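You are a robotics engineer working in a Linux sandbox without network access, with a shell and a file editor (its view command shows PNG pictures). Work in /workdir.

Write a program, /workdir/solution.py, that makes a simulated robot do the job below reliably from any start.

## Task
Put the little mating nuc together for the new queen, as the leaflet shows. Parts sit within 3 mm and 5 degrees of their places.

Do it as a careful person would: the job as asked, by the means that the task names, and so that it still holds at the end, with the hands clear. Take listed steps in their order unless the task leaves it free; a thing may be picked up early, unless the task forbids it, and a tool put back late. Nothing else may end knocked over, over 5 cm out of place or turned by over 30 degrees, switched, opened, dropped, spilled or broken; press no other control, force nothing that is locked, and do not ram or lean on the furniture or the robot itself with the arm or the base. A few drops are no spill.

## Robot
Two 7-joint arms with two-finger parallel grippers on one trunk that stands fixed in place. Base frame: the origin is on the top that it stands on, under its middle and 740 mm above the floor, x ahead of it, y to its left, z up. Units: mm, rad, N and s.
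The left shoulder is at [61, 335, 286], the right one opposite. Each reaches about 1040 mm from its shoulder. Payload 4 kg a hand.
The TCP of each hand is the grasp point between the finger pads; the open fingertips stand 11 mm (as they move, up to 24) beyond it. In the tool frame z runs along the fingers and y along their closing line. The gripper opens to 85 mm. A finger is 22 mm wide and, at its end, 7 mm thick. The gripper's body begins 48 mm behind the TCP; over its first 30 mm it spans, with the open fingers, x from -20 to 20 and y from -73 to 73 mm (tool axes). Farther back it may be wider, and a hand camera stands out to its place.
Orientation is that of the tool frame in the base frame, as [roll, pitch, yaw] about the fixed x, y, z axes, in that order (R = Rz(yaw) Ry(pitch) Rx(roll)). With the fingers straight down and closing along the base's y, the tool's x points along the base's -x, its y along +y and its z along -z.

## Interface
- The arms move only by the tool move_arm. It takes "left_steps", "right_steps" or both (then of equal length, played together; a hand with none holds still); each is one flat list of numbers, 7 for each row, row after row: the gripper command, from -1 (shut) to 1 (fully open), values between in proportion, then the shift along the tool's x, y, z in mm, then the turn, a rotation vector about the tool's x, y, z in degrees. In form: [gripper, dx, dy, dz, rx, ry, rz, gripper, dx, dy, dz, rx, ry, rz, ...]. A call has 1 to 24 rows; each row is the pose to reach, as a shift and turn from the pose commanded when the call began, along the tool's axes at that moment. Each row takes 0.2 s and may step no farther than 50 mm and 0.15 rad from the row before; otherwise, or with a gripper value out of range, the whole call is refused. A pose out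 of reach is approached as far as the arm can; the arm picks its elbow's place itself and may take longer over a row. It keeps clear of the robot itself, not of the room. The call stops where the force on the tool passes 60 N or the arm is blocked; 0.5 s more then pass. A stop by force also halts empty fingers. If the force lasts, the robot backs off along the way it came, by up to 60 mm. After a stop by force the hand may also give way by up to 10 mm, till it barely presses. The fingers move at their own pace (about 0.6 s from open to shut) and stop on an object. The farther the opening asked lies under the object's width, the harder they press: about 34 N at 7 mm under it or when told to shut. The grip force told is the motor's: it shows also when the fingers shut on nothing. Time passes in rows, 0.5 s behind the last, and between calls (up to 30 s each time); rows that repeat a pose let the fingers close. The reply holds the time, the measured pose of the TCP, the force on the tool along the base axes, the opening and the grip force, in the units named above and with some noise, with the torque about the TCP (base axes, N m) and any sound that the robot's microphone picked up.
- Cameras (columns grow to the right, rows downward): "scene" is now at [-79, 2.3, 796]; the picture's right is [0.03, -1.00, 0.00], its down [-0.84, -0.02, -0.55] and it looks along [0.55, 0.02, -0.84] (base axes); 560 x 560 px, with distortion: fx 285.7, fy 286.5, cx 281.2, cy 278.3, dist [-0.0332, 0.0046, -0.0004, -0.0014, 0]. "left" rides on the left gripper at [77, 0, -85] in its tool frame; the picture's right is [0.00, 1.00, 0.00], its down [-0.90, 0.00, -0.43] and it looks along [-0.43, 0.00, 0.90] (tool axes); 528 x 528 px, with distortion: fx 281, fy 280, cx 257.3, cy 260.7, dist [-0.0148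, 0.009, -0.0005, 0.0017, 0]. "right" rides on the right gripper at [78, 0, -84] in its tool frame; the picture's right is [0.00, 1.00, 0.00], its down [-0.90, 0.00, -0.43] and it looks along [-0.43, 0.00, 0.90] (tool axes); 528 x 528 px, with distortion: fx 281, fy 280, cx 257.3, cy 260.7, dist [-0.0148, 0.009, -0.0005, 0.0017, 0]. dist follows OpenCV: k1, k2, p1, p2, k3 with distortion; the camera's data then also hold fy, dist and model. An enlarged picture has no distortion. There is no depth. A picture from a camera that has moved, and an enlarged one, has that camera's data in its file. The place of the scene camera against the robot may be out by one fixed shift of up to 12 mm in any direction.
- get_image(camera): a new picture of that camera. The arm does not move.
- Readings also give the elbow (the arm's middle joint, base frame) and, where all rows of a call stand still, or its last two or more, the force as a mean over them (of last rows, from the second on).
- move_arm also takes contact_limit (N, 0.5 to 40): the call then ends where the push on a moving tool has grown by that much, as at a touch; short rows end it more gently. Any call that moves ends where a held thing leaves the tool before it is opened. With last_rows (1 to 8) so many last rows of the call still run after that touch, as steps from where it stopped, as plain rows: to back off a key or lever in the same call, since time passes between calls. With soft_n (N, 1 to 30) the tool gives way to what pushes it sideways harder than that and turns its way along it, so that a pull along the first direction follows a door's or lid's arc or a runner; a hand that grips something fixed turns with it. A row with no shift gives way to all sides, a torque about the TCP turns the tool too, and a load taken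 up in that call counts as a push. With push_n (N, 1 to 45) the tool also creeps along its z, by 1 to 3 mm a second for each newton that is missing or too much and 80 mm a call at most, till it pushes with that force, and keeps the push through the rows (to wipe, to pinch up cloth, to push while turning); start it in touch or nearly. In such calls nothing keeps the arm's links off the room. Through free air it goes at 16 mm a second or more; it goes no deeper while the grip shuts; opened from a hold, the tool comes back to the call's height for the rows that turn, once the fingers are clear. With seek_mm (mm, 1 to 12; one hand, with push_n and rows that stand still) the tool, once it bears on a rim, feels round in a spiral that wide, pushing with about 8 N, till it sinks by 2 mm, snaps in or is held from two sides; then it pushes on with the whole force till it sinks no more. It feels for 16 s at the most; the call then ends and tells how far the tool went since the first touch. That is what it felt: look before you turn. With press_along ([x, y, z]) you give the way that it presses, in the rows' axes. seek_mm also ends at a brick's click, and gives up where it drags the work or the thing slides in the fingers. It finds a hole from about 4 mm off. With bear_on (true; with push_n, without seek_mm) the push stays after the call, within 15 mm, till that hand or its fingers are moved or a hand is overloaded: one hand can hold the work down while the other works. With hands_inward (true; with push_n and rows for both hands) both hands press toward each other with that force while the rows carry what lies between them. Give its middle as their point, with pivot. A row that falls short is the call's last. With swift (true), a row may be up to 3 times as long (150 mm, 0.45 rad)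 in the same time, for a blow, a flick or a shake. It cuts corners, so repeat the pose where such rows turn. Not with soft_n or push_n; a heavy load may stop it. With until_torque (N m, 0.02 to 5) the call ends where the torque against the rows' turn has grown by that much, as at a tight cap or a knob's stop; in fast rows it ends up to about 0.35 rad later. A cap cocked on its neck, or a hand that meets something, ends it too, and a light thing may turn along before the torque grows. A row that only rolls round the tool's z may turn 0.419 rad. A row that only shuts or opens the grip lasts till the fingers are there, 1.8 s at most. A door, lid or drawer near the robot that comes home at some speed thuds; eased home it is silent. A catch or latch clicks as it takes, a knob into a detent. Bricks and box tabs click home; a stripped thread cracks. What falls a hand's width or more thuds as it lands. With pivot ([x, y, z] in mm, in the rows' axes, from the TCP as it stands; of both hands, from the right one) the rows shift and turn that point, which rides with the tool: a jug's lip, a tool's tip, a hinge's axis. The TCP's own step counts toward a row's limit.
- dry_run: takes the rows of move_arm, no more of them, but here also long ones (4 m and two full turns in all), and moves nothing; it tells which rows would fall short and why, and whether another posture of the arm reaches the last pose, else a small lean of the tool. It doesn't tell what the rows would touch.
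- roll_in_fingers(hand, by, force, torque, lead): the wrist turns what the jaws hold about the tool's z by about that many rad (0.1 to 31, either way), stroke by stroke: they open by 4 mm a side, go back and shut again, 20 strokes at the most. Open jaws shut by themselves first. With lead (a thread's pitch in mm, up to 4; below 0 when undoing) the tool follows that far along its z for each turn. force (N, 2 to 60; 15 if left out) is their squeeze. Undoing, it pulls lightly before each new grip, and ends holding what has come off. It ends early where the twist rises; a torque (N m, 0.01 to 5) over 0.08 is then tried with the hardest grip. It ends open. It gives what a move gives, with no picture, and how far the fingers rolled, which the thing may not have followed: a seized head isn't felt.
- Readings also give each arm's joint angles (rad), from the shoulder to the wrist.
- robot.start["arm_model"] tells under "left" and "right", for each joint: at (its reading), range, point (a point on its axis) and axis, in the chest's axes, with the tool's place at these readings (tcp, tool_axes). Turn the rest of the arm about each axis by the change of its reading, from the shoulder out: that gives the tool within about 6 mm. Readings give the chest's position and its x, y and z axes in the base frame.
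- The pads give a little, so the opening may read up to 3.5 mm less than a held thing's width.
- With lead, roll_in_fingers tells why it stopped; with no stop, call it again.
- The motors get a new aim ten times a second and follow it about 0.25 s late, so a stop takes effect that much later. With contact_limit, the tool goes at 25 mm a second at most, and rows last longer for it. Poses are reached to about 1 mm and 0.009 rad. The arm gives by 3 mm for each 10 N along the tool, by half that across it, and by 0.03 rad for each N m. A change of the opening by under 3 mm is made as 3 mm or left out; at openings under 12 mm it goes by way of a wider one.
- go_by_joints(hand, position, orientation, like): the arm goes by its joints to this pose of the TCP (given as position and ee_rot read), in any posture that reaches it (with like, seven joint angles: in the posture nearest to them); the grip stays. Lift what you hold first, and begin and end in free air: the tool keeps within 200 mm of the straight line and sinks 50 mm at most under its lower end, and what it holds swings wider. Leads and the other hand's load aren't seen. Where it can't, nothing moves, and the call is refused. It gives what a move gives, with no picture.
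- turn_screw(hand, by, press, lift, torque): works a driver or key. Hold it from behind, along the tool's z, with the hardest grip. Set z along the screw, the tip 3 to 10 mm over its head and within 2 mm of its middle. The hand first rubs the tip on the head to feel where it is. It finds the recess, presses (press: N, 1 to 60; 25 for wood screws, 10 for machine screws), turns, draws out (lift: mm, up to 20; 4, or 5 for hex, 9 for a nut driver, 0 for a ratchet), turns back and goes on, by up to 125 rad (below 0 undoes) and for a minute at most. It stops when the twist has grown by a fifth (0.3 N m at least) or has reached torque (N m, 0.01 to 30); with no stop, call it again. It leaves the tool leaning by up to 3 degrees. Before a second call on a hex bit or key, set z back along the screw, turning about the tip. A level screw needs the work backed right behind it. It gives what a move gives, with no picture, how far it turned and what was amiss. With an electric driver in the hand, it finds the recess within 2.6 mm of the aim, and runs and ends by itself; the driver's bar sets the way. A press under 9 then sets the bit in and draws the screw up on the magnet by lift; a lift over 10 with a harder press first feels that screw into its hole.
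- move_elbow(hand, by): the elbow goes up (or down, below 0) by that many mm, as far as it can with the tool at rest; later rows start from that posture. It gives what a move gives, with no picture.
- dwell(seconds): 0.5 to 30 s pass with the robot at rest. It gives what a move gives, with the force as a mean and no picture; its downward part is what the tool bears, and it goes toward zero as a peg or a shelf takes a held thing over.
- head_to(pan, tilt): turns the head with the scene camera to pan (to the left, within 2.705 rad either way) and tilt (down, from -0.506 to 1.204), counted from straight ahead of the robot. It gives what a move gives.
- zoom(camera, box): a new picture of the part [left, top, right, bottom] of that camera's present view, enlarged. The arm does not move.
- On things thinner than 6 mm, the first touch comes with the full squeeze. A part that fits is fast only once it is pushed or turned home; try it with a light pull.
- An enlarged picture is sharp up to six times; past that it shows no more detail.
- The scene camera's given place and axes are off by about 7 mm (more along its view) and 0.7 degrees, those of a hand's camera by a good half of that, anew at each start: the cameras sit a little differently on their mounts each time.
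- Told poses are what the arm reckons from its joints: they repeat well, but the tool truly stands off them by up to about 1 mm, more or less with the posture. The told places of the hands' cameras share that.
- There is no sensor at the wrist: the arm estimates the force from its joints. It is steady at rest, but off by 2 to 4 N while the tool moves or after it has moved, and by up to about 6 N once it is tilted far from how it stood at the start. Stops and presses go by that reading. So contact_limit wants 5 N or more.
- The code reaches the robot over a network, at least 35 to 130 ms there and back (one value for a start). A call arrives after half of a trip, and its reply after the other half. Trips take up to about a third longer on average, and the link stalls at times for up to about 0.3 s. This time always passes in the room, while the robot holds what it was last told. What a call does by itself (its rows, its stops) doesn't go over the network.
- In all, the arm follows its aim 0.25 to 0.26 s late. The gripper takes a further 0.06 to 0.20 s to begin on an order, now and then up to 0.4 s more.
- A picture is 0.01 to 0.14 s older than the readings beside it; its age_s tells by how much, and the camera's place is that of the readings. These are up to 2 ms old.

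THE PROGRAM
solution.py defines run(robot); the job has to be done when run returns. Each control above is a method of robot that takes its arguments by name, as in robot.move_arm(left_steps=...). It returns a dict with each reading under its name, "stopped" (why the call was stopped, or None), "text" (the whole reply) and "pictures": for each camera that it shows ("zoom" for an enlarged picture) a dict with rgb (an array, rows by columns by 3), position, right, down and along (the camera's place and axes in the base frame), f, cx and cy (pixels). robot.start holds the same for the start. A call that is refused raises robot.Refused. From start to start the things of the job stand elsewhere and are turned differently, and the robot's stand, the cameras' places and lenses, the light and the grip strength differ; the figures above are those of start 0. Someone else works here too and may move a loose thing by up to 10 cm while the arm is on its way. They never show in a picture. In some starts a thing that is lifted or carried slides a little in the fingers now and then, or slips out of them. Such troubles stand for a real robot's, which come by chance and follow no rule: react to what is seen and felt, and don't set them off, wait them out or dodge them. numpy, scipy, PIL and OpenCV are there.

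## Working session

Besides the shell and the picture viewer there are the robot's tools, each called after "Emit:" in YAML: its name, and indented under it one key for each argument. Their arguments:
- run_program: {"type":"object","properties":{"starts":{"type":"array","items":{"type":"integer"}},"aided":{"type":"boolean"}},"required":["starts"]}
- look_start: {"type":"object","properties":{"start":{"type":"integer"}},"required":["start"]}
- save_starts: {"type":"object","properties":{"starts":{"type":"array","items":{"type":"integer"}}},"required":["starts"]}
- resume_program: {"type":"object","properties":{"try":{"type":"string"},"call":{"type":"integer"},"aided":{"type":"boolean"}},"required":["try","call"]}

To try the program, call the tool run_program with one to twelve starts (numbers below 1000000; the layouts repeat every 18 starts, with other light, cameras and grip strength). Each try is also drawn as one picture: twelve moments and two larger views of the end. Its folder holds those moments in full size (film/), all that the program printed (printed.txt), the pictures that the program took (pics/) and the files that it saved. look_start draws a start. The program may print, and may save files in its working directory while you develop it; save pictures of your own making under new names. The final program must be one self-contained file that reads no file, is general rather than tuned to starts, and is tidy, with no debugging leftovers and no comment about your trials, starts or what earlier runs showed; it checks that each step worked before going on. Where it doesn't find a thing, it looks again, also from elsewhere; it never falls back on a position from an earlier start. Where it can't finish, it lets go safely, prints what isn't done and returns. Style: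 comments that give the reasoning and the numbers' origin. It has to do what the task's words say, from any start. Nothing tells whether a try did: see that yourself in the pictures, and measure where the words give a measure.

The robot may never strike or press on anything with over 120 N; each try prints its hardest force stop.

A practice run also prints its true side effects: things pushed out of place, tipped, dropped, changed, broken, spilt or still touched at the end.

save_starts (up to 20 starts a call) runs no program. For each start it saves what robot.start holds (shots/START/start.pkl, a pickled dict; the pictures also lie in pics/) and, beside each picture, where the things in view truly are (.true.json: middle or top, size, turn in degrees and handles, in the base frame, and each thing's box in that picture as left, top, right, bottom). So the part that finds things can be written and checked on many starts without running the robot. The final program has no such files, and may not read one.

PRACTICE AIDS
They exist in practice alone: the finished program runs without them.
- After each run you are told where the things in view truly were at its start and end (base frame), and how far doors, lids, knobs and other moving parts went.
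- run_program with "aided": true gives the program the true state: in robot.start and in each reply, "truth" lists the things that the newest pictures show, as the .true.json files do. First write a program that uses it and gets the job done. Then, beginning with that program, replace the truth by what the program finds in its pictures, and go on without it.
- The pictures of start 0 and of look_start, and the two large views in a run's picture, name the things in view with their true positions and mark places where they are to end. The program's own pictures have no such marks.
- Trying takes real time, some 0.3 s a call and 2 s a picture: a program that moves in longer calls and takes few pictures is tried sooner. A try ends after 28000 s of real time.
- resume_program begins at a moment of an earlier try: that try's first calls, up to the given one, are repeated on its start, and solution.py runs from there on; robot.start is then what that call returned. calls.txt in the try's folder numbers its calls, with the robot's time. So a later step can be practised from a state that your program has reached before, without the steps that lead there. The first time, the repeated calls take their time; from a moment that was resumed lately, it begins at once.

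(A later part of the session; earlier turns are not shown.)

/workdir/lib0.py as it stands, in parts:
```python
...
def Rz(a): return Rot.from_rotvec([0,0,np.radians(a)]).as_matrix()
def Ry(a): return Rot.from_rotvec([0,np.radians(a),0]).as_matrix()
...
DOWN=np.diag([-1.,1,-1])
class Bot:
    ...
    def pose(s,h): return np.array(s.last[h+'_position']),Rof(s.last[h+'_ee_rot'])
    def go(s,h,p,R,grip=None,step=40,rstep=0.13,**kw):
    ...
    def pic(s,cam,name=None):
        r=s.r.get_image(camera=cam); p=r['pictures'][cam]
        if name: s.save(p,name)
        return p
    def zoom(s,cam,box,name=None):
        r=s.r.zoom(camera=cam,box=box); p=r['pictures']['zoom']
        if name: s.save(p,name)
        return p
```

View /workdir/m.png

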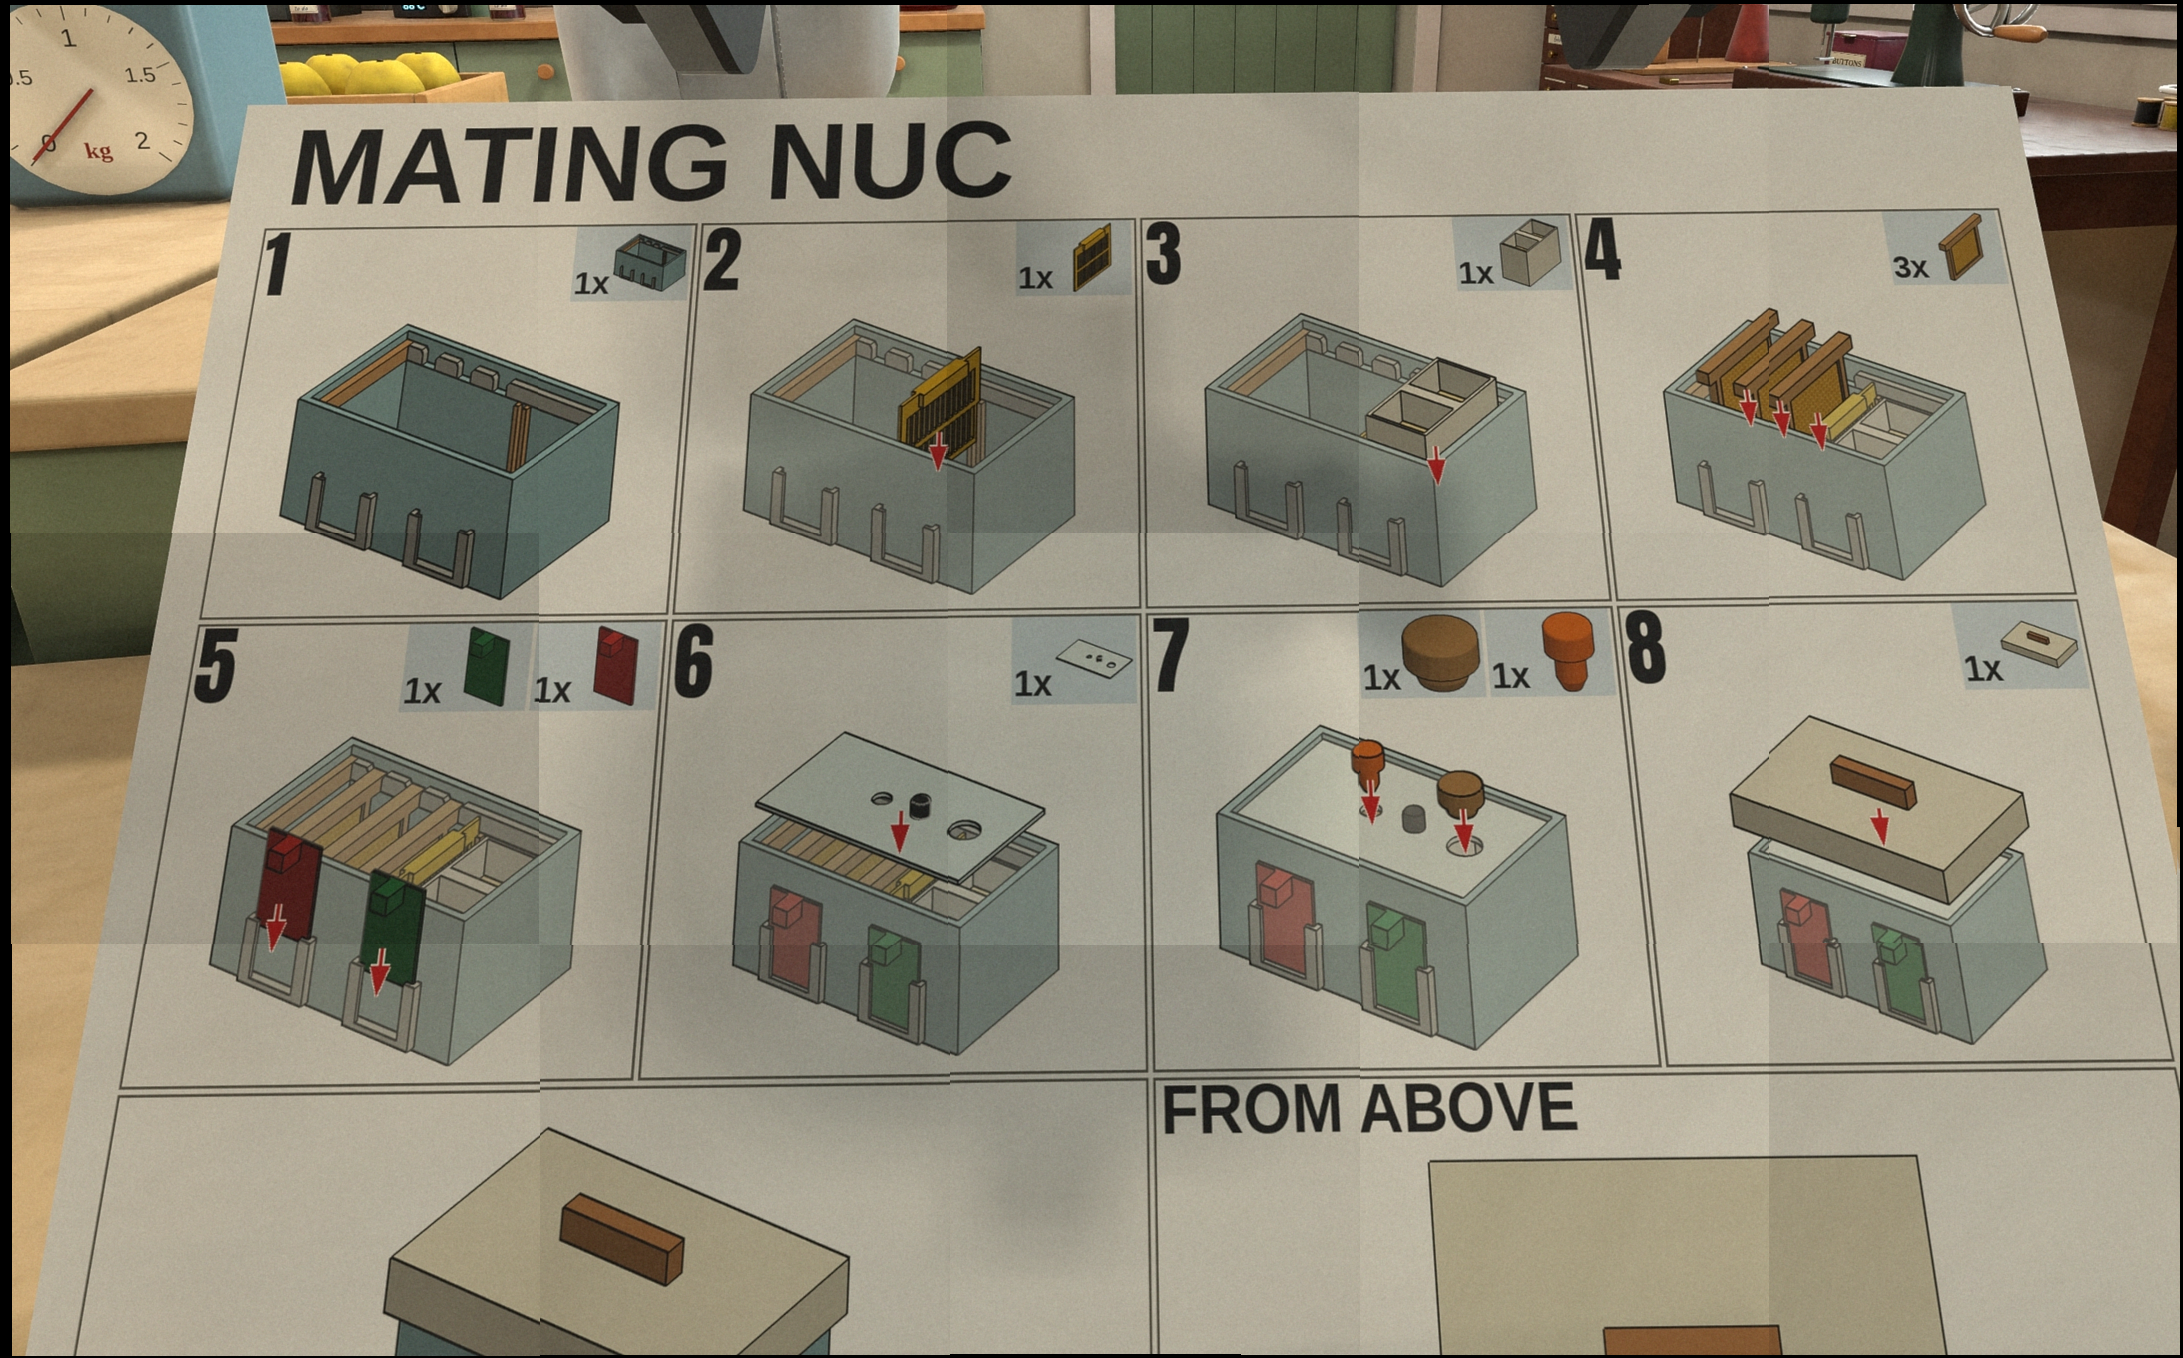

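```bash
cd /workdir; cat >> lib0.py <<'E'
CAMP=np.array([77.,0,-85])
def proj(p,X):
    d=np.array(X,float)-p['position']; z=d@p['along']
    return np.stack([p['cx']+p['f']*(d@p['right'])/z,p['cy']+p['f']*(d@p['down'])/z],-1)
class Kin:
    def __init__(s,start,h):
        m=start['arm_model'][h]; C=np.array(start['chest axes']).T; c=np.array(start['chest position'])
        s.at=np.array(m['at']); s.lim=np.array(m['range']); s.pt=np.array(m['point'])@C.T+c; s.ax=np.array(m['axis'])@C.T
        s.ax/=np.linalg.norm(s.ax,axis=1)[:,None]
        s.p=C@np.array(m['tcp'])+c; s.R=Rot.from_matrix(C@np.array(m['tool_axes']).T).as_matrix()
    def fk(s,q):
        R=np.eye(3); t=np.zeros(3); P=[];A=[]
        for i in range(7):
            P.append(R@s.pt[i]+t); A.append(R@s.ax[i])
            Ri=cv2.Rodrigues(s.ax[i]*(q[i]-s.at[i]))[0]
            t=t+R@(s.pt[i]-Ri@s.pt[i]); R=R@Ri
        return R@s.p+t,R@s.R,np.array(P),np.array(A)
def viewpose(target,dist,az,pitch,off=18):
    # az: heading of the view; pitch: lean of tool (+ = fingers point further along heading)
    R=Rz(az)@DOWN@Ry(-pitch)
    a=np.radians(25.5-off); d=R@np.array([-np.sin(a),0,np.cos(a)])
    cam=np.array(target)-dist*d
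    return cam-R@CAMP,R
def shot(b,h,name,target,rad):
    p=b.pic(h,name+'_w')
    u=proj(p,target); r=max(44,rad*p['f']/((np.array(target)-p['position'])@p['along']))
    u=np.clip(u,r,528-r)
    return b.zoom(h,[float(x) for x in (u[0]-r,u[1]-r,u[0]+r,u[1]+r)],name)
E
cat lib0.py > solution.py; cat >> solution.py <<'E'
def run(robot):
    b=Bot(robot)
    def v(h,name,t,dist,az,pitch,rad,extra=()):
        p,R=viewpose(t,dist,az,pitch)
        p0,R0=b.pose(h)
        if np.linalg.norm(p-p0)>120 and min(p[2],p0[2])<250:
            b.go(h,[p0[0],p0[1],max(p0[2],300)],R0); b.go(h,[p[0],p[1],max(p[2],300)],R)
        b.go(h,p,R)
        print(name,np.round(p),np.round(b.pose(h)[0]-p,1),b.last[h+'_joint angles'])
        shot(b,h,name,t,rad)
        for i,(tt,rr) in enumerate(extra): shot(b,h,f'{name}_{i}',tt,rr)
    B=np.array([503,34,0]); 
    def bp(x,y,z): return B+Rz(45)@np.array([x,y,z])
    ex=[(bp(x,y,100),60) for x in (-55,55) for y in (-35,35)]
    v('left','top',bp(0,0,100),240,135,-7,125,ex)
    v('left','in1',bp(0,0,80),260,135,20,125,[(bp(x,50,80),60) for x in (-55,55)])
    v('left','in2',bp(0,0,80),260,45,20,125,[(bp(70,0,80),80)])
    v('left','in3',bp(0,0,80),260,45,-35,125,[(bp(-70,0,80),80)])
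    v('left','out',bp(0,-72,60),260,135,35,125,[(bp(x,-72,40),50) for x in (-45,45)])
    v('left','sl',[520,-105,46],230,135,30,75)
    v('left','pl',[612,0,30],220,135,25,60)
    v('left','cr',[727,157,28],250,45,0,125)
    v('left','ro',[609,274,36],260,45,20,140)
    b.go('left',[400,300,400],Rz(45)@DOWN)
    v('right','sl2',[520,-105,46],200,45,0,75,[([492,-132,46],45)])
    v('right','fr',[400,-152,48],220,45,-35,75)
    v('right','ex',[277,-275,48],220,45,35,70)
    v('right','ex2',[297,-255,48],220,135,25,70)
    v('right','ex3',[297,-255,78],200,135,-7,70)
    v('right','fe',[178,-113,48],220,135,0,70)
E
```

```text
(no output)
```

Emit:
run_program:
  starts: [1]

```text
start 1: the program ran to its end; ended at 69 s after 88 calls; force stops 0; side effects: none; picture: runs/005_start1/film.png
truly, at the start (base frame, mm): nuc body middle [503.0, 34.0, 63.0], turned 45.0 degrees; queen excluder middle [277.0, -275.0, 52.0], turned 45.0 degrees; fondant feeder middle [178.0, -113.0, 46.0], turned -58.0 degrees; comb frame middle [400.0, -152.0, 48.0], turned 45.0 degrees; comb frame middle [359.0, -193.0, 48.0], turned 45.0 degrees; comb frame middle [318.0, -234.0, 48.0], turned 45.0 degrees; entrance slide middle [492.0, -132.0, 46.0], turned 45.0 degrees; vent slide middle [545.0, -79.0, 46.0], turned 45.0 degrees; crown board middle [727.0, 157.0, 28.0], turned 45.0 degrees; cell plug middle [590.0, -25.0, 28.0], turned 45.0 degrees; feed hole cork middle [639.0, 23.0, 33.0], turned 45.0 degrees; nuc roof middle [609.0, 274.0, 36.0], turned 45.0 degrees; nuc leaflet middle [306.0, 272.0, 133.0], turned 46.0 degrees; nuc board middle [470.0, 25.0, 16.0], turned 45.0 degrees
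truly, at the end (base frame, mm): nuc body middle [503.0, 34.0, 63.0], turned 45.0 degrees; queen excluder middle [277.0, -275.0, 52.0], turned 45.0 degrees; fondant feeder middle [178.0, -113.0, 46.0], turned -58.0 degrees; vent slide middle [545.0, -79.0, 46.0], turned 45.0 degrees; crown board middle [727.0, 157.0, 28.0], turned 45.0 degrees; nuc roof middle [609.0, 274.0, 36.0], turned 45.0 degrees; nuc leaflet middle [306.0, 272.0, 133.0], turned 46.0 degrees; nuc board middle [470.0, 25.0, 16.0], turned 45.0 degrees
top [458.  79. 246.] [-0.4 -0.4 -0.6] [0.503, 0.356, -0.052, 1.634, -0.014, 1.033, 0.243]
in1 [516.  21. 257.] [ 0.7 -0.   0. ] [0.621, 0.949, 0.0, 0.565, 0.058, 1.97, 0.178]
in2 [490.  21. 257.] [-0.6  0.9  0.1] [0.689, 0.574, -0.237, 1.312, 0.496, 1.342, 1.333]
in3 [598. 129. 197.] [-2.1 -0.1 -0. ] [-0.021, 1.065, -0.461, 0.712, -0.126, 1.74, 2.077]
out [599. -62. 226.] [ -3.9 110.8  69. ] [0.372, 1.044, -0.223, 0.229, 0.002, 2.059, 1.168]
sl [ 542. -127.  193.] [ 43.9 153.4  91.2] [0.443, 1.058, -0.183, 0.218, 0.028, 2.058, 1.018]
pl [621.  -9. 171.] [-33.2  31.6 102.1] [0.473, 1.073, -0.148, 0.216, 0.049, 2.049, 0.885]
cr [758. 188. 191.] [-24.4 -20.   12.1] [0.246, 1.237, 0.394, 0.035, -0.38, 1.892, 2.009]
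ro [596. 261. 213.] [-0.1  0.3  0. ] [0.681, 0.553, 0.599, 1.569, -0.016, 0.899, 2.178]
sl2 [556. -69. 159.] [-0.5 -0.1 -0.8] [-0.033, 1.047, -1.243, 1.276, 0.977, 1.449, 2.81]
fr [482. -70. 129.] [ 0.7  0.2 -0.4] [0.325, 1.264, -1.047, 0.794, 0.848, 2.033, 2.901]
ex [ 251. -301.  185.] [-0.8 -0.1 55.2] [-1.885, 1.065, -2.449, 2.527, 0.649, 0.96, 3.03]
ex2 [ 306. -264.  189.] [-19.2 -10.8  17.3] [-0.588, 1.733, -2.752, 2.236, 0.831, 2.049, 3.06]
ex3 [ 252. -210.  184.] [ 0.2 -0.3  0.1] [-0.037, 1.316, -2.281, 2.325, 0.855, 1.986, 3.002]
fe [144. -79. 181.] [ 0.1 -0.4  1.2] [0.33, 1.15, -2.026, 2.215, 0.967, 1.641, 2.836]
```

```bash
cd /workdir; cat > mont.py <<'E'
import sys,cv2,numpy as np
d=sys.argv[1]; n=int(sys.argv[2]); names=sys.argv[3:]
ims=[cv2.imread(f'{d}/{x}.png') for x in names]
for im,x in zip(ims,names): cv2.putText(im,x,(4,16),0,.55,(0,255,255),1)
h,w=ims[0].shape[:2]; ims=[cv2.resize(i,(w,h)) for i in ims]
while len(ims)%n: ims.append(np.zeros_like(ims[0]))
cv2.imwrite('m.png',np.vstack([np.hstack(ims[i:i+n]) for i in range(0,len(ims),n)]))
E
python3 mont.py runs/005_start1 3 top in1 in2 in3 out in1_0 in1_1 out_0 out_1
```

```text
(no output)
```

View /workdir/m.png

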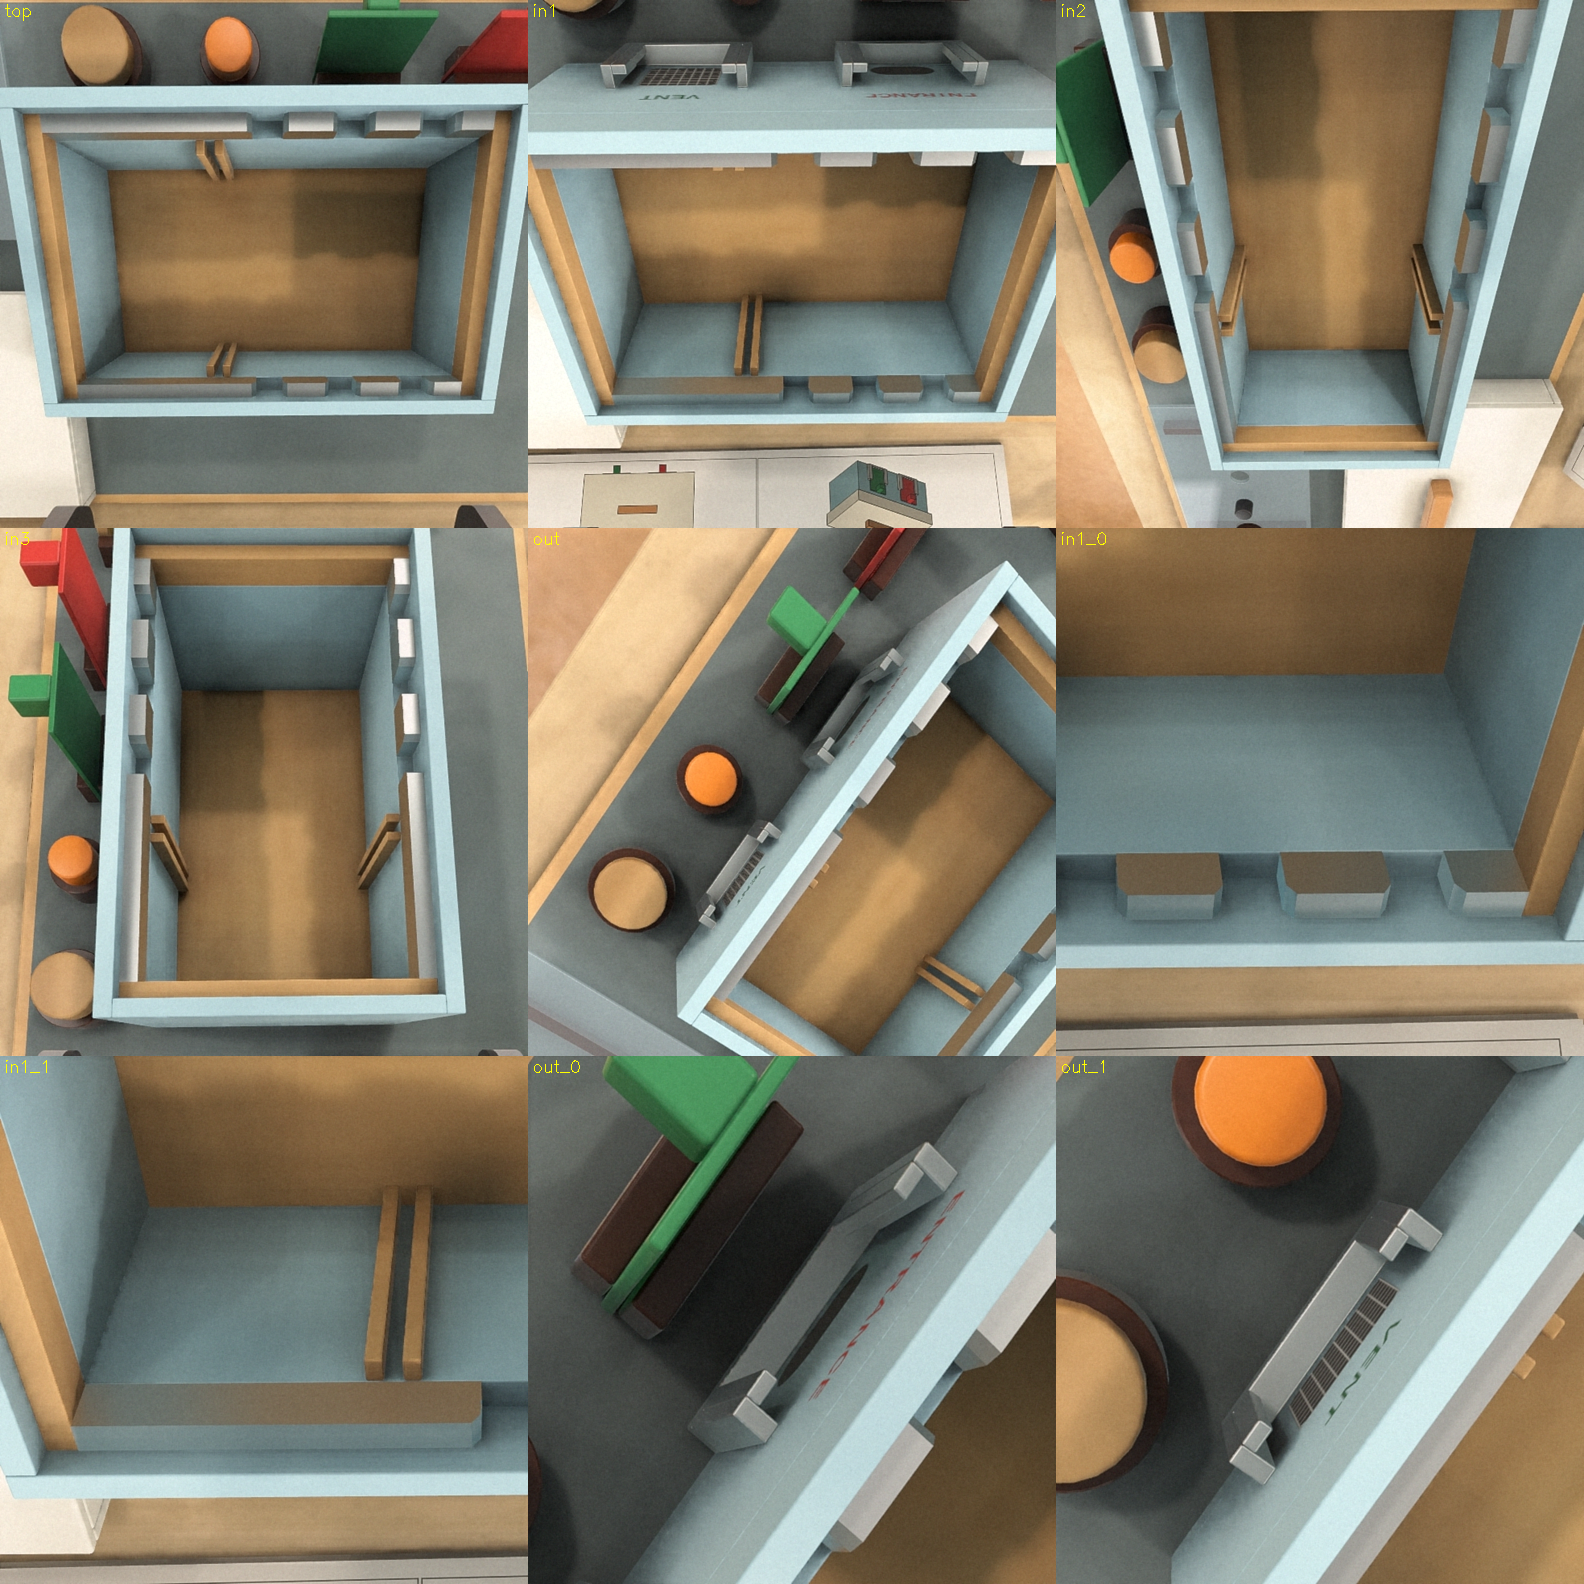

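```bash
cd /workdir; python3 mont.py runs/005_start1 3 sl2 sl2_0 cr ro fr ex ex2 ex3 fe
```

```text
(no output)
```

View /workdir/m.png

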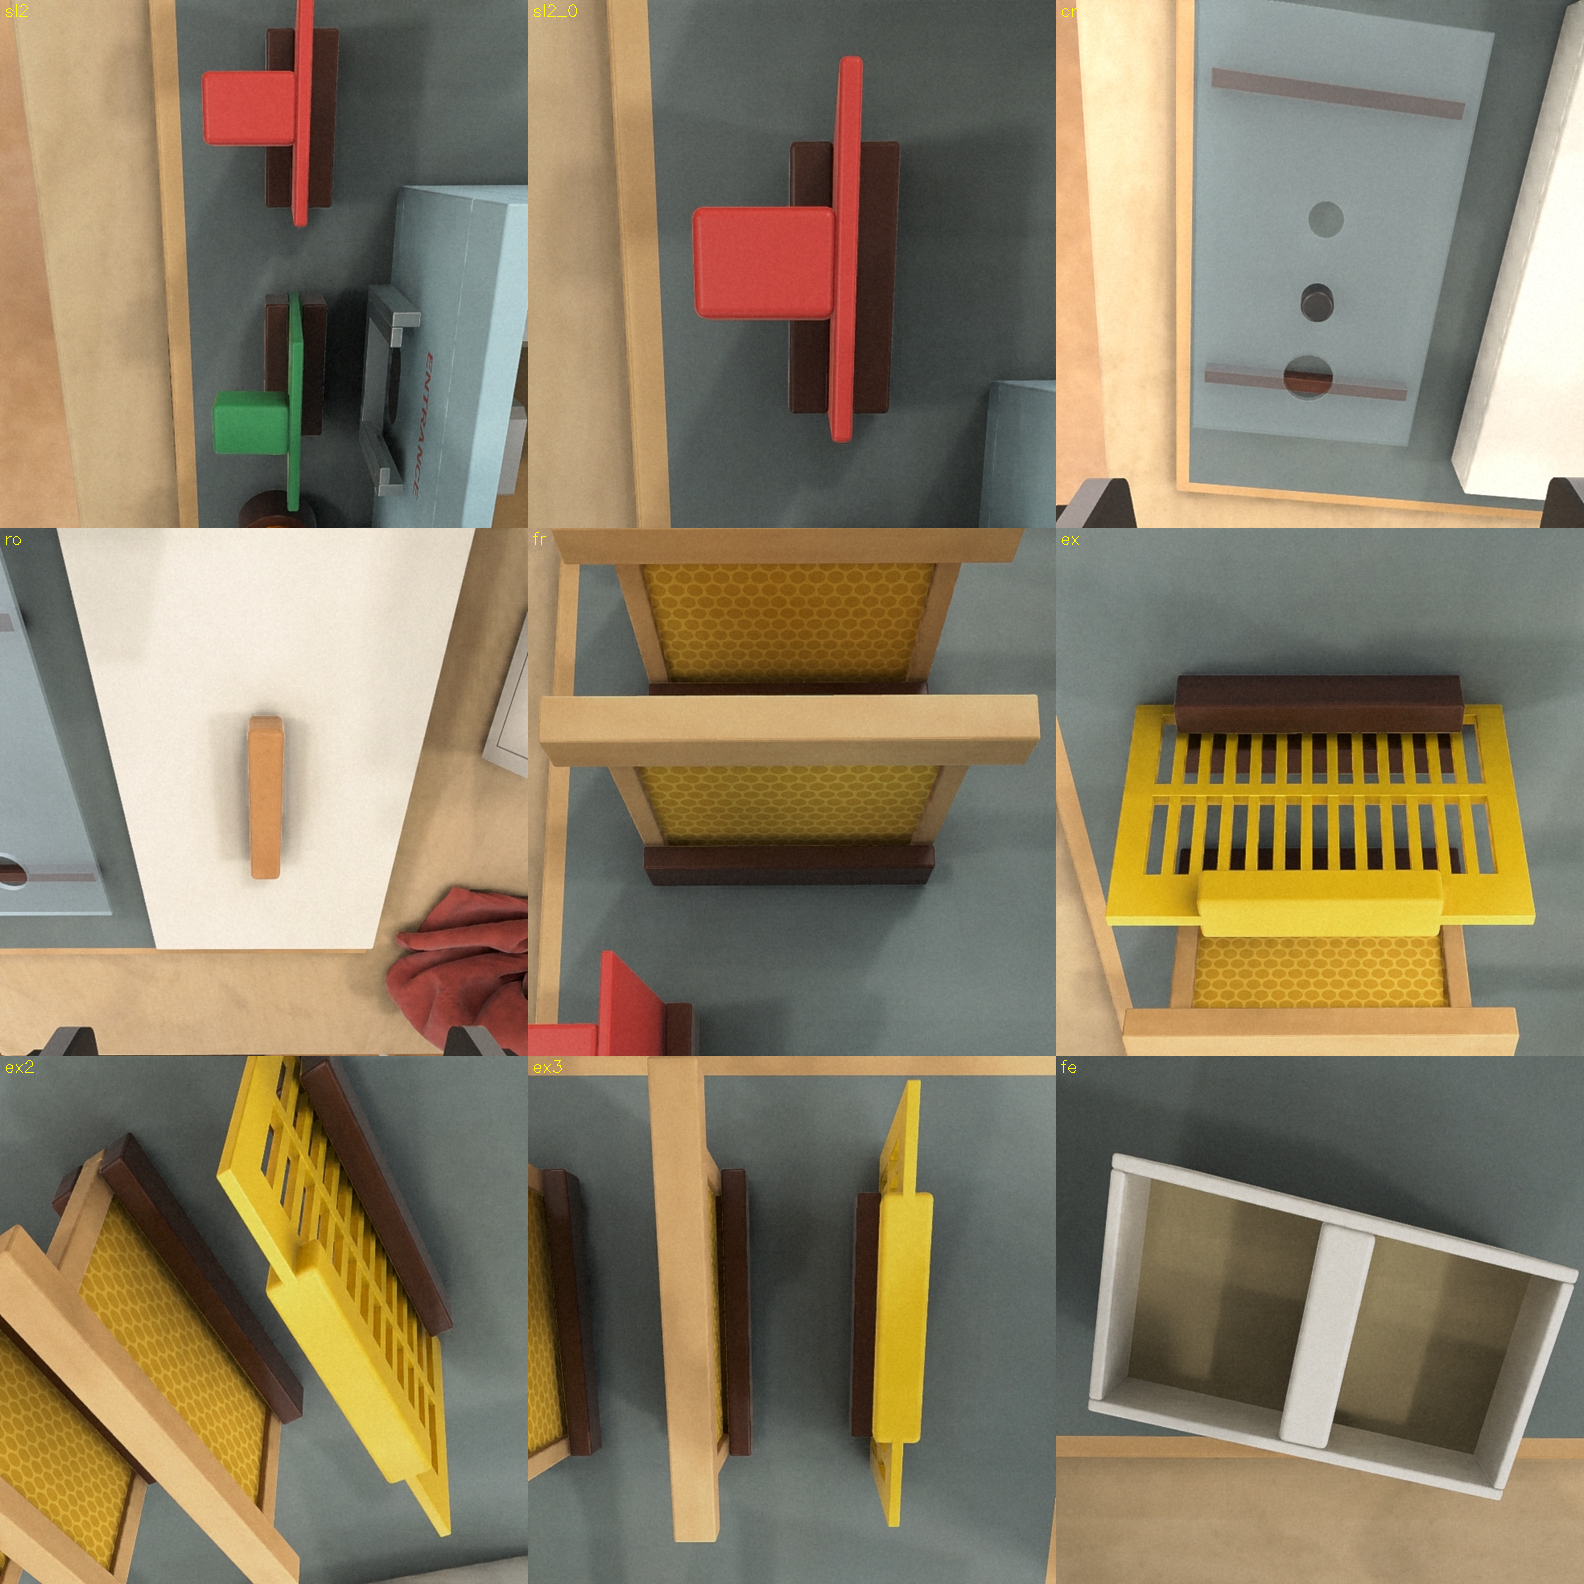

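```bash
cd /workdir; ls -la --time-style=full-iso runs/ runs/005_start1 | head -20; mkdir -p src; cat > src/a_geo.py <<'E'
# ---------------------------------------------------------------- poses (4 x 4 matrices, mm)

EX, EY, EZ = np.eye(3)


def unit(v):
    v = np.asarray(v, float)
    return v / (np.linalg.norm(v, axis=-1, keepdims=True) + 1e-12)


def pose(p=(0, 0, 0), R=None):
    T = np.eye(4)
    T[:3, 3] = p
    if R is not None:
        T[:3, :3] = R
    return T


def rot(vector):
    return cv2.Rodrigues(np.asarray(vector, float))[0]


def rotvec(R):
    return Rotation.from_matrix(R[:3, :3]).as_rotvec()


def turn(axis, degrees):
    return pose(R=rot(unit(axis) * np.radians(degrees)))


def shift(x=0.0, y=0.0, z=0.0):
    return pose((x, y, z))


def inv(T):
    return pose(-T[:3, :3].T @ T[:3, 3], T[:3, :3].T)


def apply(T, points):
    return np.asarray(points) @ T[:3, :3].T + T[:3, 3]


def angle(A, B):
    """Degrees between the orientations of two poses."""
    return np.degrees(np.arccos(np.clip((np.sum(A[:3, :3] * B[:3, :3]) - 1) / 2, -1, 1)))


def apart(A, B):
    return np.linalg.norm(A[:3, 3] - B[:3, 3])


def heading(T):
    return np.degrees(np.arctan2(T[1, 0], T[0, 0]))


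def tilt(T):
    return np.degrees(np.arccos(np.clip(T[2, 2], -1, 1)))


def nudged(T, step):
    """T shifted by step[:3] and turned about its own origin by step[3:], both in the parent's axes."""
    return pose(T[:3, 3] + step[:3], rot(step[3:]) @ T[:3, :3])


def step_between(A, B):
    return np.concatenate([B[:3, 3] - A[:3, 3], rotvec(B[:3, :3] @ A[:3, :3].T)])


# ---------------------------------------------------------------- shapes made of convex solids

class Solid:
    """A convex solid between two matching polygons; round ones show no creases along their side."""

    def __init__(self, low, high, colour, round_=False, drawn=True):
        self.low, self.high = np.array(low, float), np.array(high, float)
        self.colour, self.round, self.drawn = colour, round_, drawn
        self.corners = np.vstack([self.low, self.high])
        middle = self.corners.mean(0)
        anchors = np.vstack([self.low, self.low[:1], self.high[:1]])
        cap = np.cross(self.low[1] - self.low[0], self.low[2] - self.low[1])
        normals = unit(np.vstack([np.cross(np.roll(self.low, -1, 0) - self.low, self.high - self.low), cap, cap]))
        self.normals = normals * np.sign(np.sum(normals * (anchors - middle), 1))[:, None]
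        self.offsets = np.sum(self.normals * anchors, 1)

    def edges(self):
        """Each edge as (start, end, normal of one face, normal of the other, is it a crease)."""
        n, N = len(self.low), self.normals
        for i in range(n):
            j = (i + 1) % n
            yield self.low[i], self.low[j], N[i], N[n], True
            yield self.high[i], self.high[j], N[i], N[n + 1], True
            yield self.low[i], self.high[i], N[i], N[i - 1], not self.round

    def skin(self, gap):
        """Points spread over the faces, about gap apart, and the normal at each."""
        def spread(length):
            count = max(1, int(round(length / gap)))
            return (np.arange(count) + 0.5) / count

        n, points, normals = len(self.low), [], []
        for i in range(n):
            a, b, c, d = self.low[i], self.low[(i + 1) % n], self.high[i], self.high[(i + 1) % n]
            side = np.linalg.norm(b - a)
            if self.round and i % max(1, int(gap / side)):
                continue
            for u in spread(side):
                for v in spread(np.linalg.norm(c - a)):
                    points.append((a + u * (b - a)) * (1 - v) + (c + u * (d - c)) * v)
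                    normals.append(self.normals[i])
        for ring, normal in ((self.low, self.normals[n]), (self.high, self.normals[n + 1])):
            e1 = unit(ring[1] - ring[0])
            e2 = np.cross(normal, e1)
            u, v = (ring - ring[0]) @ e1, (ring - ring[0]) @ e2
            for a in u.min() + spread(np.ptp(u)) * np.ptp(u):
                for b in v.min() + spread(np.ptp(v)) * np.ptp(v):
                    p = ring[0] + a * e1 + b * e2
                    if np.all(self.normals @ p - self.offsets < 1e-6):
                        points.append(p)
                        normals.append(normal)
        return np.array(points), np.array(normals)


def box(x0, x1, y0, y1, z0, z1, colour=None, drawn=True):
    ring = [(x0, y0), (x1, y0), (x1, y1), (x0, y1)]
    return Solid([(x, y, z0) for x, y in ring], [(x, y, z1) for x, y in ring], colour, drawn=drawn)


def cone(r0, r1, z0, z1, colour=None, x=0.0, y=0.0, sides=24):
    a = np.arange(sides) * 2 * np.pi / sides
    low, high = ([(x + r * np.cos(t), y + r * np.sin(t), z) for t in a] for r, z in ((r0, z0), (r1, z1)))
    return Solid(low, high, colour, round_=True)


class Shape:
    """A union of solids, with sample points along its edges and over its skin."""

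    def __init__(self, solids, gap=3.0, holes=(), clear=False):
        self.solids, self.gap, self.holes, self.clear = solids, gap, holes, clear
        self.normals = np.vstack([s.normals for s in solids]).astype(np.float32)
        self.offsets = np.concatenate([s.offsets for s in solids]).astype(np.float32)
        self.firsts = np.cumsum([0] + [len(s.offsets) for s in solids[:-1]])
        self.corners = np.vstack([s.corners for s in solids])
        self.middle = (self.corners.min(0) + self.corners.max(0)) / 2
        self.radius = np.linalg.norm(self.corners - self.middle, axis=1).max()

    def distances(self, points):
        """For each point and solid: how far outside the point is (a lower bound; below 0 inside)."""
        return np.maximum.reduceat(points.astype(np.float32) @ self.normals.T - self.offsets, self.firsts, axis=1)

    def distance(self, points):
        return self.distances(points).min(1)

    def hides(self, eye, points, inset=0.15):
        """Which of the points does the shape hide from the eye?"""
        start = points.astype(np.float32) @ self.normals.T - self.offsets + np.float32(inset)
        rate = (eye.astype(np.float32) @ self.normals.T - self.offsets + np.float32(inset)) - start
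        rate[np.abs(rate) < 1e-6] = 1e-6
        cross = -start / rate
        enter = np.maximum.reduceat(np.where(rate < 0, cross, 0), self.firsts, axis=1)
        leave = np.minimum.reduceat(np.where(rate > 0, cross, 1), self.firsts, axis=1)
        return np.any(np.maximum(enter, 0) < np.minimum(leave, 1), axis=1)

    @cached_property
    def edges(self):
        """Samples along the edges, without the seams where solids of one colour join."""
        rows = []
        for solid in self.solids:
            for a, b, n1, n2, crease in solid.edges() if solid.drawn else ():
                count = max(1, int(round(np.linalg.norm(b - a) / self.gap)))
                rows += [(a + (k + 0.5) / count * (b - a), unit(b - a), n1, n2, crease, solid.colour)
                         for k in range(count)]
        points, along, n1, n2, crease, colour = (np.array(c) for c in zip(*rows))
        alike = colour[:, None] == np.array([s.colour for s in self.solids])
        keep = self.distance(points) > -0.05
        for side in (n1 - 0.5 * n2, n2 - 0.5 * n1):
            keep &= ~np.any((self.distances(points + 0.3 * side) < 0) & alike, axis=1) | ~crease
        edges = dict(points=points[keep], along=along[keep], n1=n1[keep], n2=n2[keep], crease=crease[keep],
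                     colour=colour[keep])
        for x, y, z, r in self.holes:
            a = np.linspace(0, 2 * np.pi, int(4 * np.pi * r / self.gap), endpoint=False)
            out = np.c_[np.cos(a), np.sin(a), 0 * a]
            ring = dict(points=(x, y, z) + r * out, along=np.cross(EZ, out), n1=np.tile(EZ, (len(a), 1)), n2=-out,
                        crease=np.ones(len(a), bool), colour=np.full(len(a), self.solids[0].colour))
            edges = {key: np.concatenate([edges[key], ring[key]]) for key in edges}
        return edges

    @cached_property
    def skin(self):
        parts = [s.skin(2 * self.gap) for s in self.solids]
        points, normals = (np.vstack(c) for c in zip(*parts))
        colour = np.concatenate([[s.colour] * len(p) for s, (p, _) in zip(self.solids, parts)])
        keep = self.distance(points + 0.3 * normals) > 0
        return dict(points=points[keep], normals=normals[keep], colour=colour[keep])
E
cat > src/00_head.py <<'E'
import itertools
from functools import cached_property, lru_cache

import cv2
import numpy as np
from scipy.spatial.transform import Rotation


E
cat > rect.py <<'E'
# rectified view onto a plane of a local frame, with mm grid
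import pickle,cv2,numpy as np
def rectify(view,T,plane,val,lim,S=6,grid=10):
    a0,a1,b0,b1=lim
    A,B=np.meshgrid(np.arange(a0,a1,1/S),np.arange(b1,b0,-1/S)); C=np.full_like(A,val)
    X={'z':(A,B,C),'y':(A,C,B),'x':(C,A,B)}[plane]
    X=np.stack(X,-1).reshape(-1,3)@T[:3,:3].T+T[:3,3]
    u,z=view.project(X); u=u.reshape(A.shape+(2,)).astype(np.float32)
    im=cv2.remap(view.rgb,u[...,0],u[...,1],cv2.INTER_CUBIC)[:,:,::-1].copy()
    for a in range(int(np.ceil(a0/grid))*grid,int(a1),grid):
        x=int(round((a-a0)*S)); im[::4,x]=(0,0,255) if a==0 else (255,0,255); cv2.putText(im,str(a),(x+1,10),0,.35,(0,255,255),1)
    for b in range(int(np.ceil(b0/grid+.01))*grid,int(b1),grid):
        y=int(round((b1-b)*S)); im[y,::4]=(0,0,255) if b==0 else (255,0,255); cv2.putText(im,str(b),(1,y-1),0,.35,(0,255,255),1)
    return im
E
```

```text
runs/:
total 24
drwxr-xr-x 6 agent agent 4096 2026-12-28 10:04:42.569305630 +0000 .
drwxr-xr-x 6 agent agent 4096 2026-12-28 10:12:34.095606336 +0000 ..
drwxr-xr-x 3 agent agent 4096 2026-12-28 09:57:55.385323916 +0000 002_start1
drwxr-xr-x 4 agent agent 4096 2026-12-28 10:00:18.093317507 +0000 003_start0
drwxr-xr-x 4 agent agent 4096 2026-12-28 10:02:59.513310258 +0000 004_start0
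drwxr-xr-x 4 agent agent 4096 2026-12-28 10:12:20.725285055 +0000 005_start1

runs/005_start1:
total 65504
drwxr-xr-x 4 agent agent    4096 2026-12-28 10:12:20.725285055 +0000 .
drwxr-xr-x 6 agent agent    4096 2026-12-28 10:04:42.569305630 +0000 ..
-rw-r--r-- 1 agent agent    1570 1970-01-01 00:00:00.000000000 +0000 calls.txt
-rw-r--r-- 1 agent agent  836872 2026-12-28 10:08:51.005822686 +0000 cr.pkl
-rw-r--r-- 1 agent agent  398386 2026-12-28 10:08:51.001294473 +0000 cr.png
-rw-r--r-- 1 agent agent  836980 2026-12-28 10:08:49.159821948 +0000 cr_w.pkl
-rw-r--r-- 1 agent agent  403627 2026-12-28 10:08:49.153294556 +0000 cr_w.png
-rw-r--r-- 1 agent agent  836872 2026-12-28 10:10:55.402625820 +0000 ex.pkl
-rw-r--r-- 1 agent agent  423742 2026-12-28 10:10:55.397288887 +0000 ex.png
```

```bash
cd /workdir; ls -la --time-style=full-iso runs/005_start1/*.png | awk '{print $7,$9}' | sort | sed 's/runs.005_start1.//; s/\.[0-9]* / /' | tr '\n' ';'; echo; cat runs/005_start1/calls.txt | tr '\n' ';'; df -h /workdir; du -sh runs/*
```

```text
00:00:00 film.png;10:05:21 top_w.png;10:05:24 top.png;10:05:26 top_0_w.png;10:05:28 top_0.png;10:05:30 top_1_w.png;10:05:32 top_1.png;10:05:34 top_2_w.png;10:05:36 top_2.png;10:05:37 top_3_w.png;10:05:39 top_3.png;10:05:51 in1_w.png;10:05:52 in1.png;10:05:54 in1_0_w.png;10:05:56 in1_0.png;10:05:58 in1_1_w.png;10:06:00 in1_1.png;10:06:19 in2_w.png;10:06:21 in2.png;10:06:23 in2_0_w.png;10:06:25 in2_0.png;10:06:51 in3_w.png;10:06:54 in3.png;10:06:56 in3_0_w.png;10:06:58 in3_0.png;10:07:24 out_w.png;10:07:26 out.png;10:07:28 out_0_w.png;10:07:31 out_0.png;10:07:33 out_1_w.png;10:07:35 out_1.png;10:07:53 sl_w.png;10:07:55 sl.png;10:08:13 pl_w.png;10:08:14 pl.png;10:08:49 cr_w.png;10:08:51 cr.png;10:09:19 ro_w.png;10:09:21 ro.png;10:09:58 sl2_w.png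;10:10:00 sl2.png;10:10:02 sl2_0_w.png;10:10:04 sl2_0.png;10:10:16 fr_w.png;10:10:18 fr.png;10:10:53 ex_w.png;10:10:55 ex.png;10:11:10 ex2_w.png;10:11:12 ex2.png;10:11:25 ex3_w.png;10:11:27 ex3.png;10:11:53 fe_w.png;10:11:55 fe.png;
1 1.3 s move_arm;2 5.7 s move_arm;3 6.7 s move_arm;4 6.8 s get_image;5 6.9 s zoom;6 7.0 s get_image;7 7.2 s zoom;8 7.3 s get_image;9 7.5 s zoom;10 7.6 s get_image;11 7.7 s zoom;12 7.9 s get_image;13 8.0 s zoom;14 9.8 s move_arm;15 9.9 s get_image;16 10.0 s zoom;17 10.1 s get_image;18 10.2 s zoom;19 10.4 s get_image;20 10.5 s zoom;21 13.7 s move_arm;22 13.8 s get_image;23 13.9 s zoom;24 14.1 s get_image;25 14.2 s zoom;26 15.2 s move_arm;27 17.4 s move_arm;28 18.6 s move_arm;29 18.8 s get_image;30 18.9 s zoom;31 19.0 s get_image;32 19.1 s zoom;33 20.5 s move_arm;34 22.6 s move_arm;35 23.5 s move_arm;36 23.6 s get_image;37 23.7 s zoom;38 23.9 s get_image;39 24.0 s zoom;40 24.1 s get_image;41 24.2 s zoom;42 25.3 s move_arm;43 26.1 s move_arm;44 27.1 s move_arm;45 27.2 s get_image;46 27.4 s zoom;47 28.2 s move_arm;48 29.0 s move_arm;49 30.0 s move_arm;50 30.1 s get_image;51 30.2 s zoom;52 31.1 s move_arm;53 32.1 s move_arm;54 36.3 s move_arm;55 36.4 s get_image;56 36.5 s zoom;57 38.1 s move_arm;58 40.6 s move_arm;59 41.8 s move_arm;60 41.9 s get_image;61 42.0 s zoom;62 44.1 s move_arm;63 44.9 s move_arm;64 47.6 s move_arm;65 49.0 s move_arm;66 49.1 s get_image;67 49.2 s zoom;68 49.4 s get_image;69 49.5 s zoom;70 51.9 s move_arm;71 52.0 s get_image;72 52.1 s zoom;73 53.2 s move_arm;74 56.8 s move_arm;75 58.7 s move_arm;76 58.8 s get_image;77 59.0 s zoom;78 61.6 s move_arm;79 61.7 s get_image;80 61.8 s zoom;81 63.8 s move_arm;82 63.9 s get_image;83 64.1 s zoom;84 65.1 s move_arm;85 66.7 s move_arm;86 68.7 s move_arm;87 68.8 s get_image;88 68.9 s zoom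;Filesystem      Size  Used Avail Use% Mounted on
/dev/vda        252G  1.6G   80G   2% /
1.4M	runs/002_start1
22M	runs/003_start0
32M	runs/004_start0
90M	runs/005_start1
```

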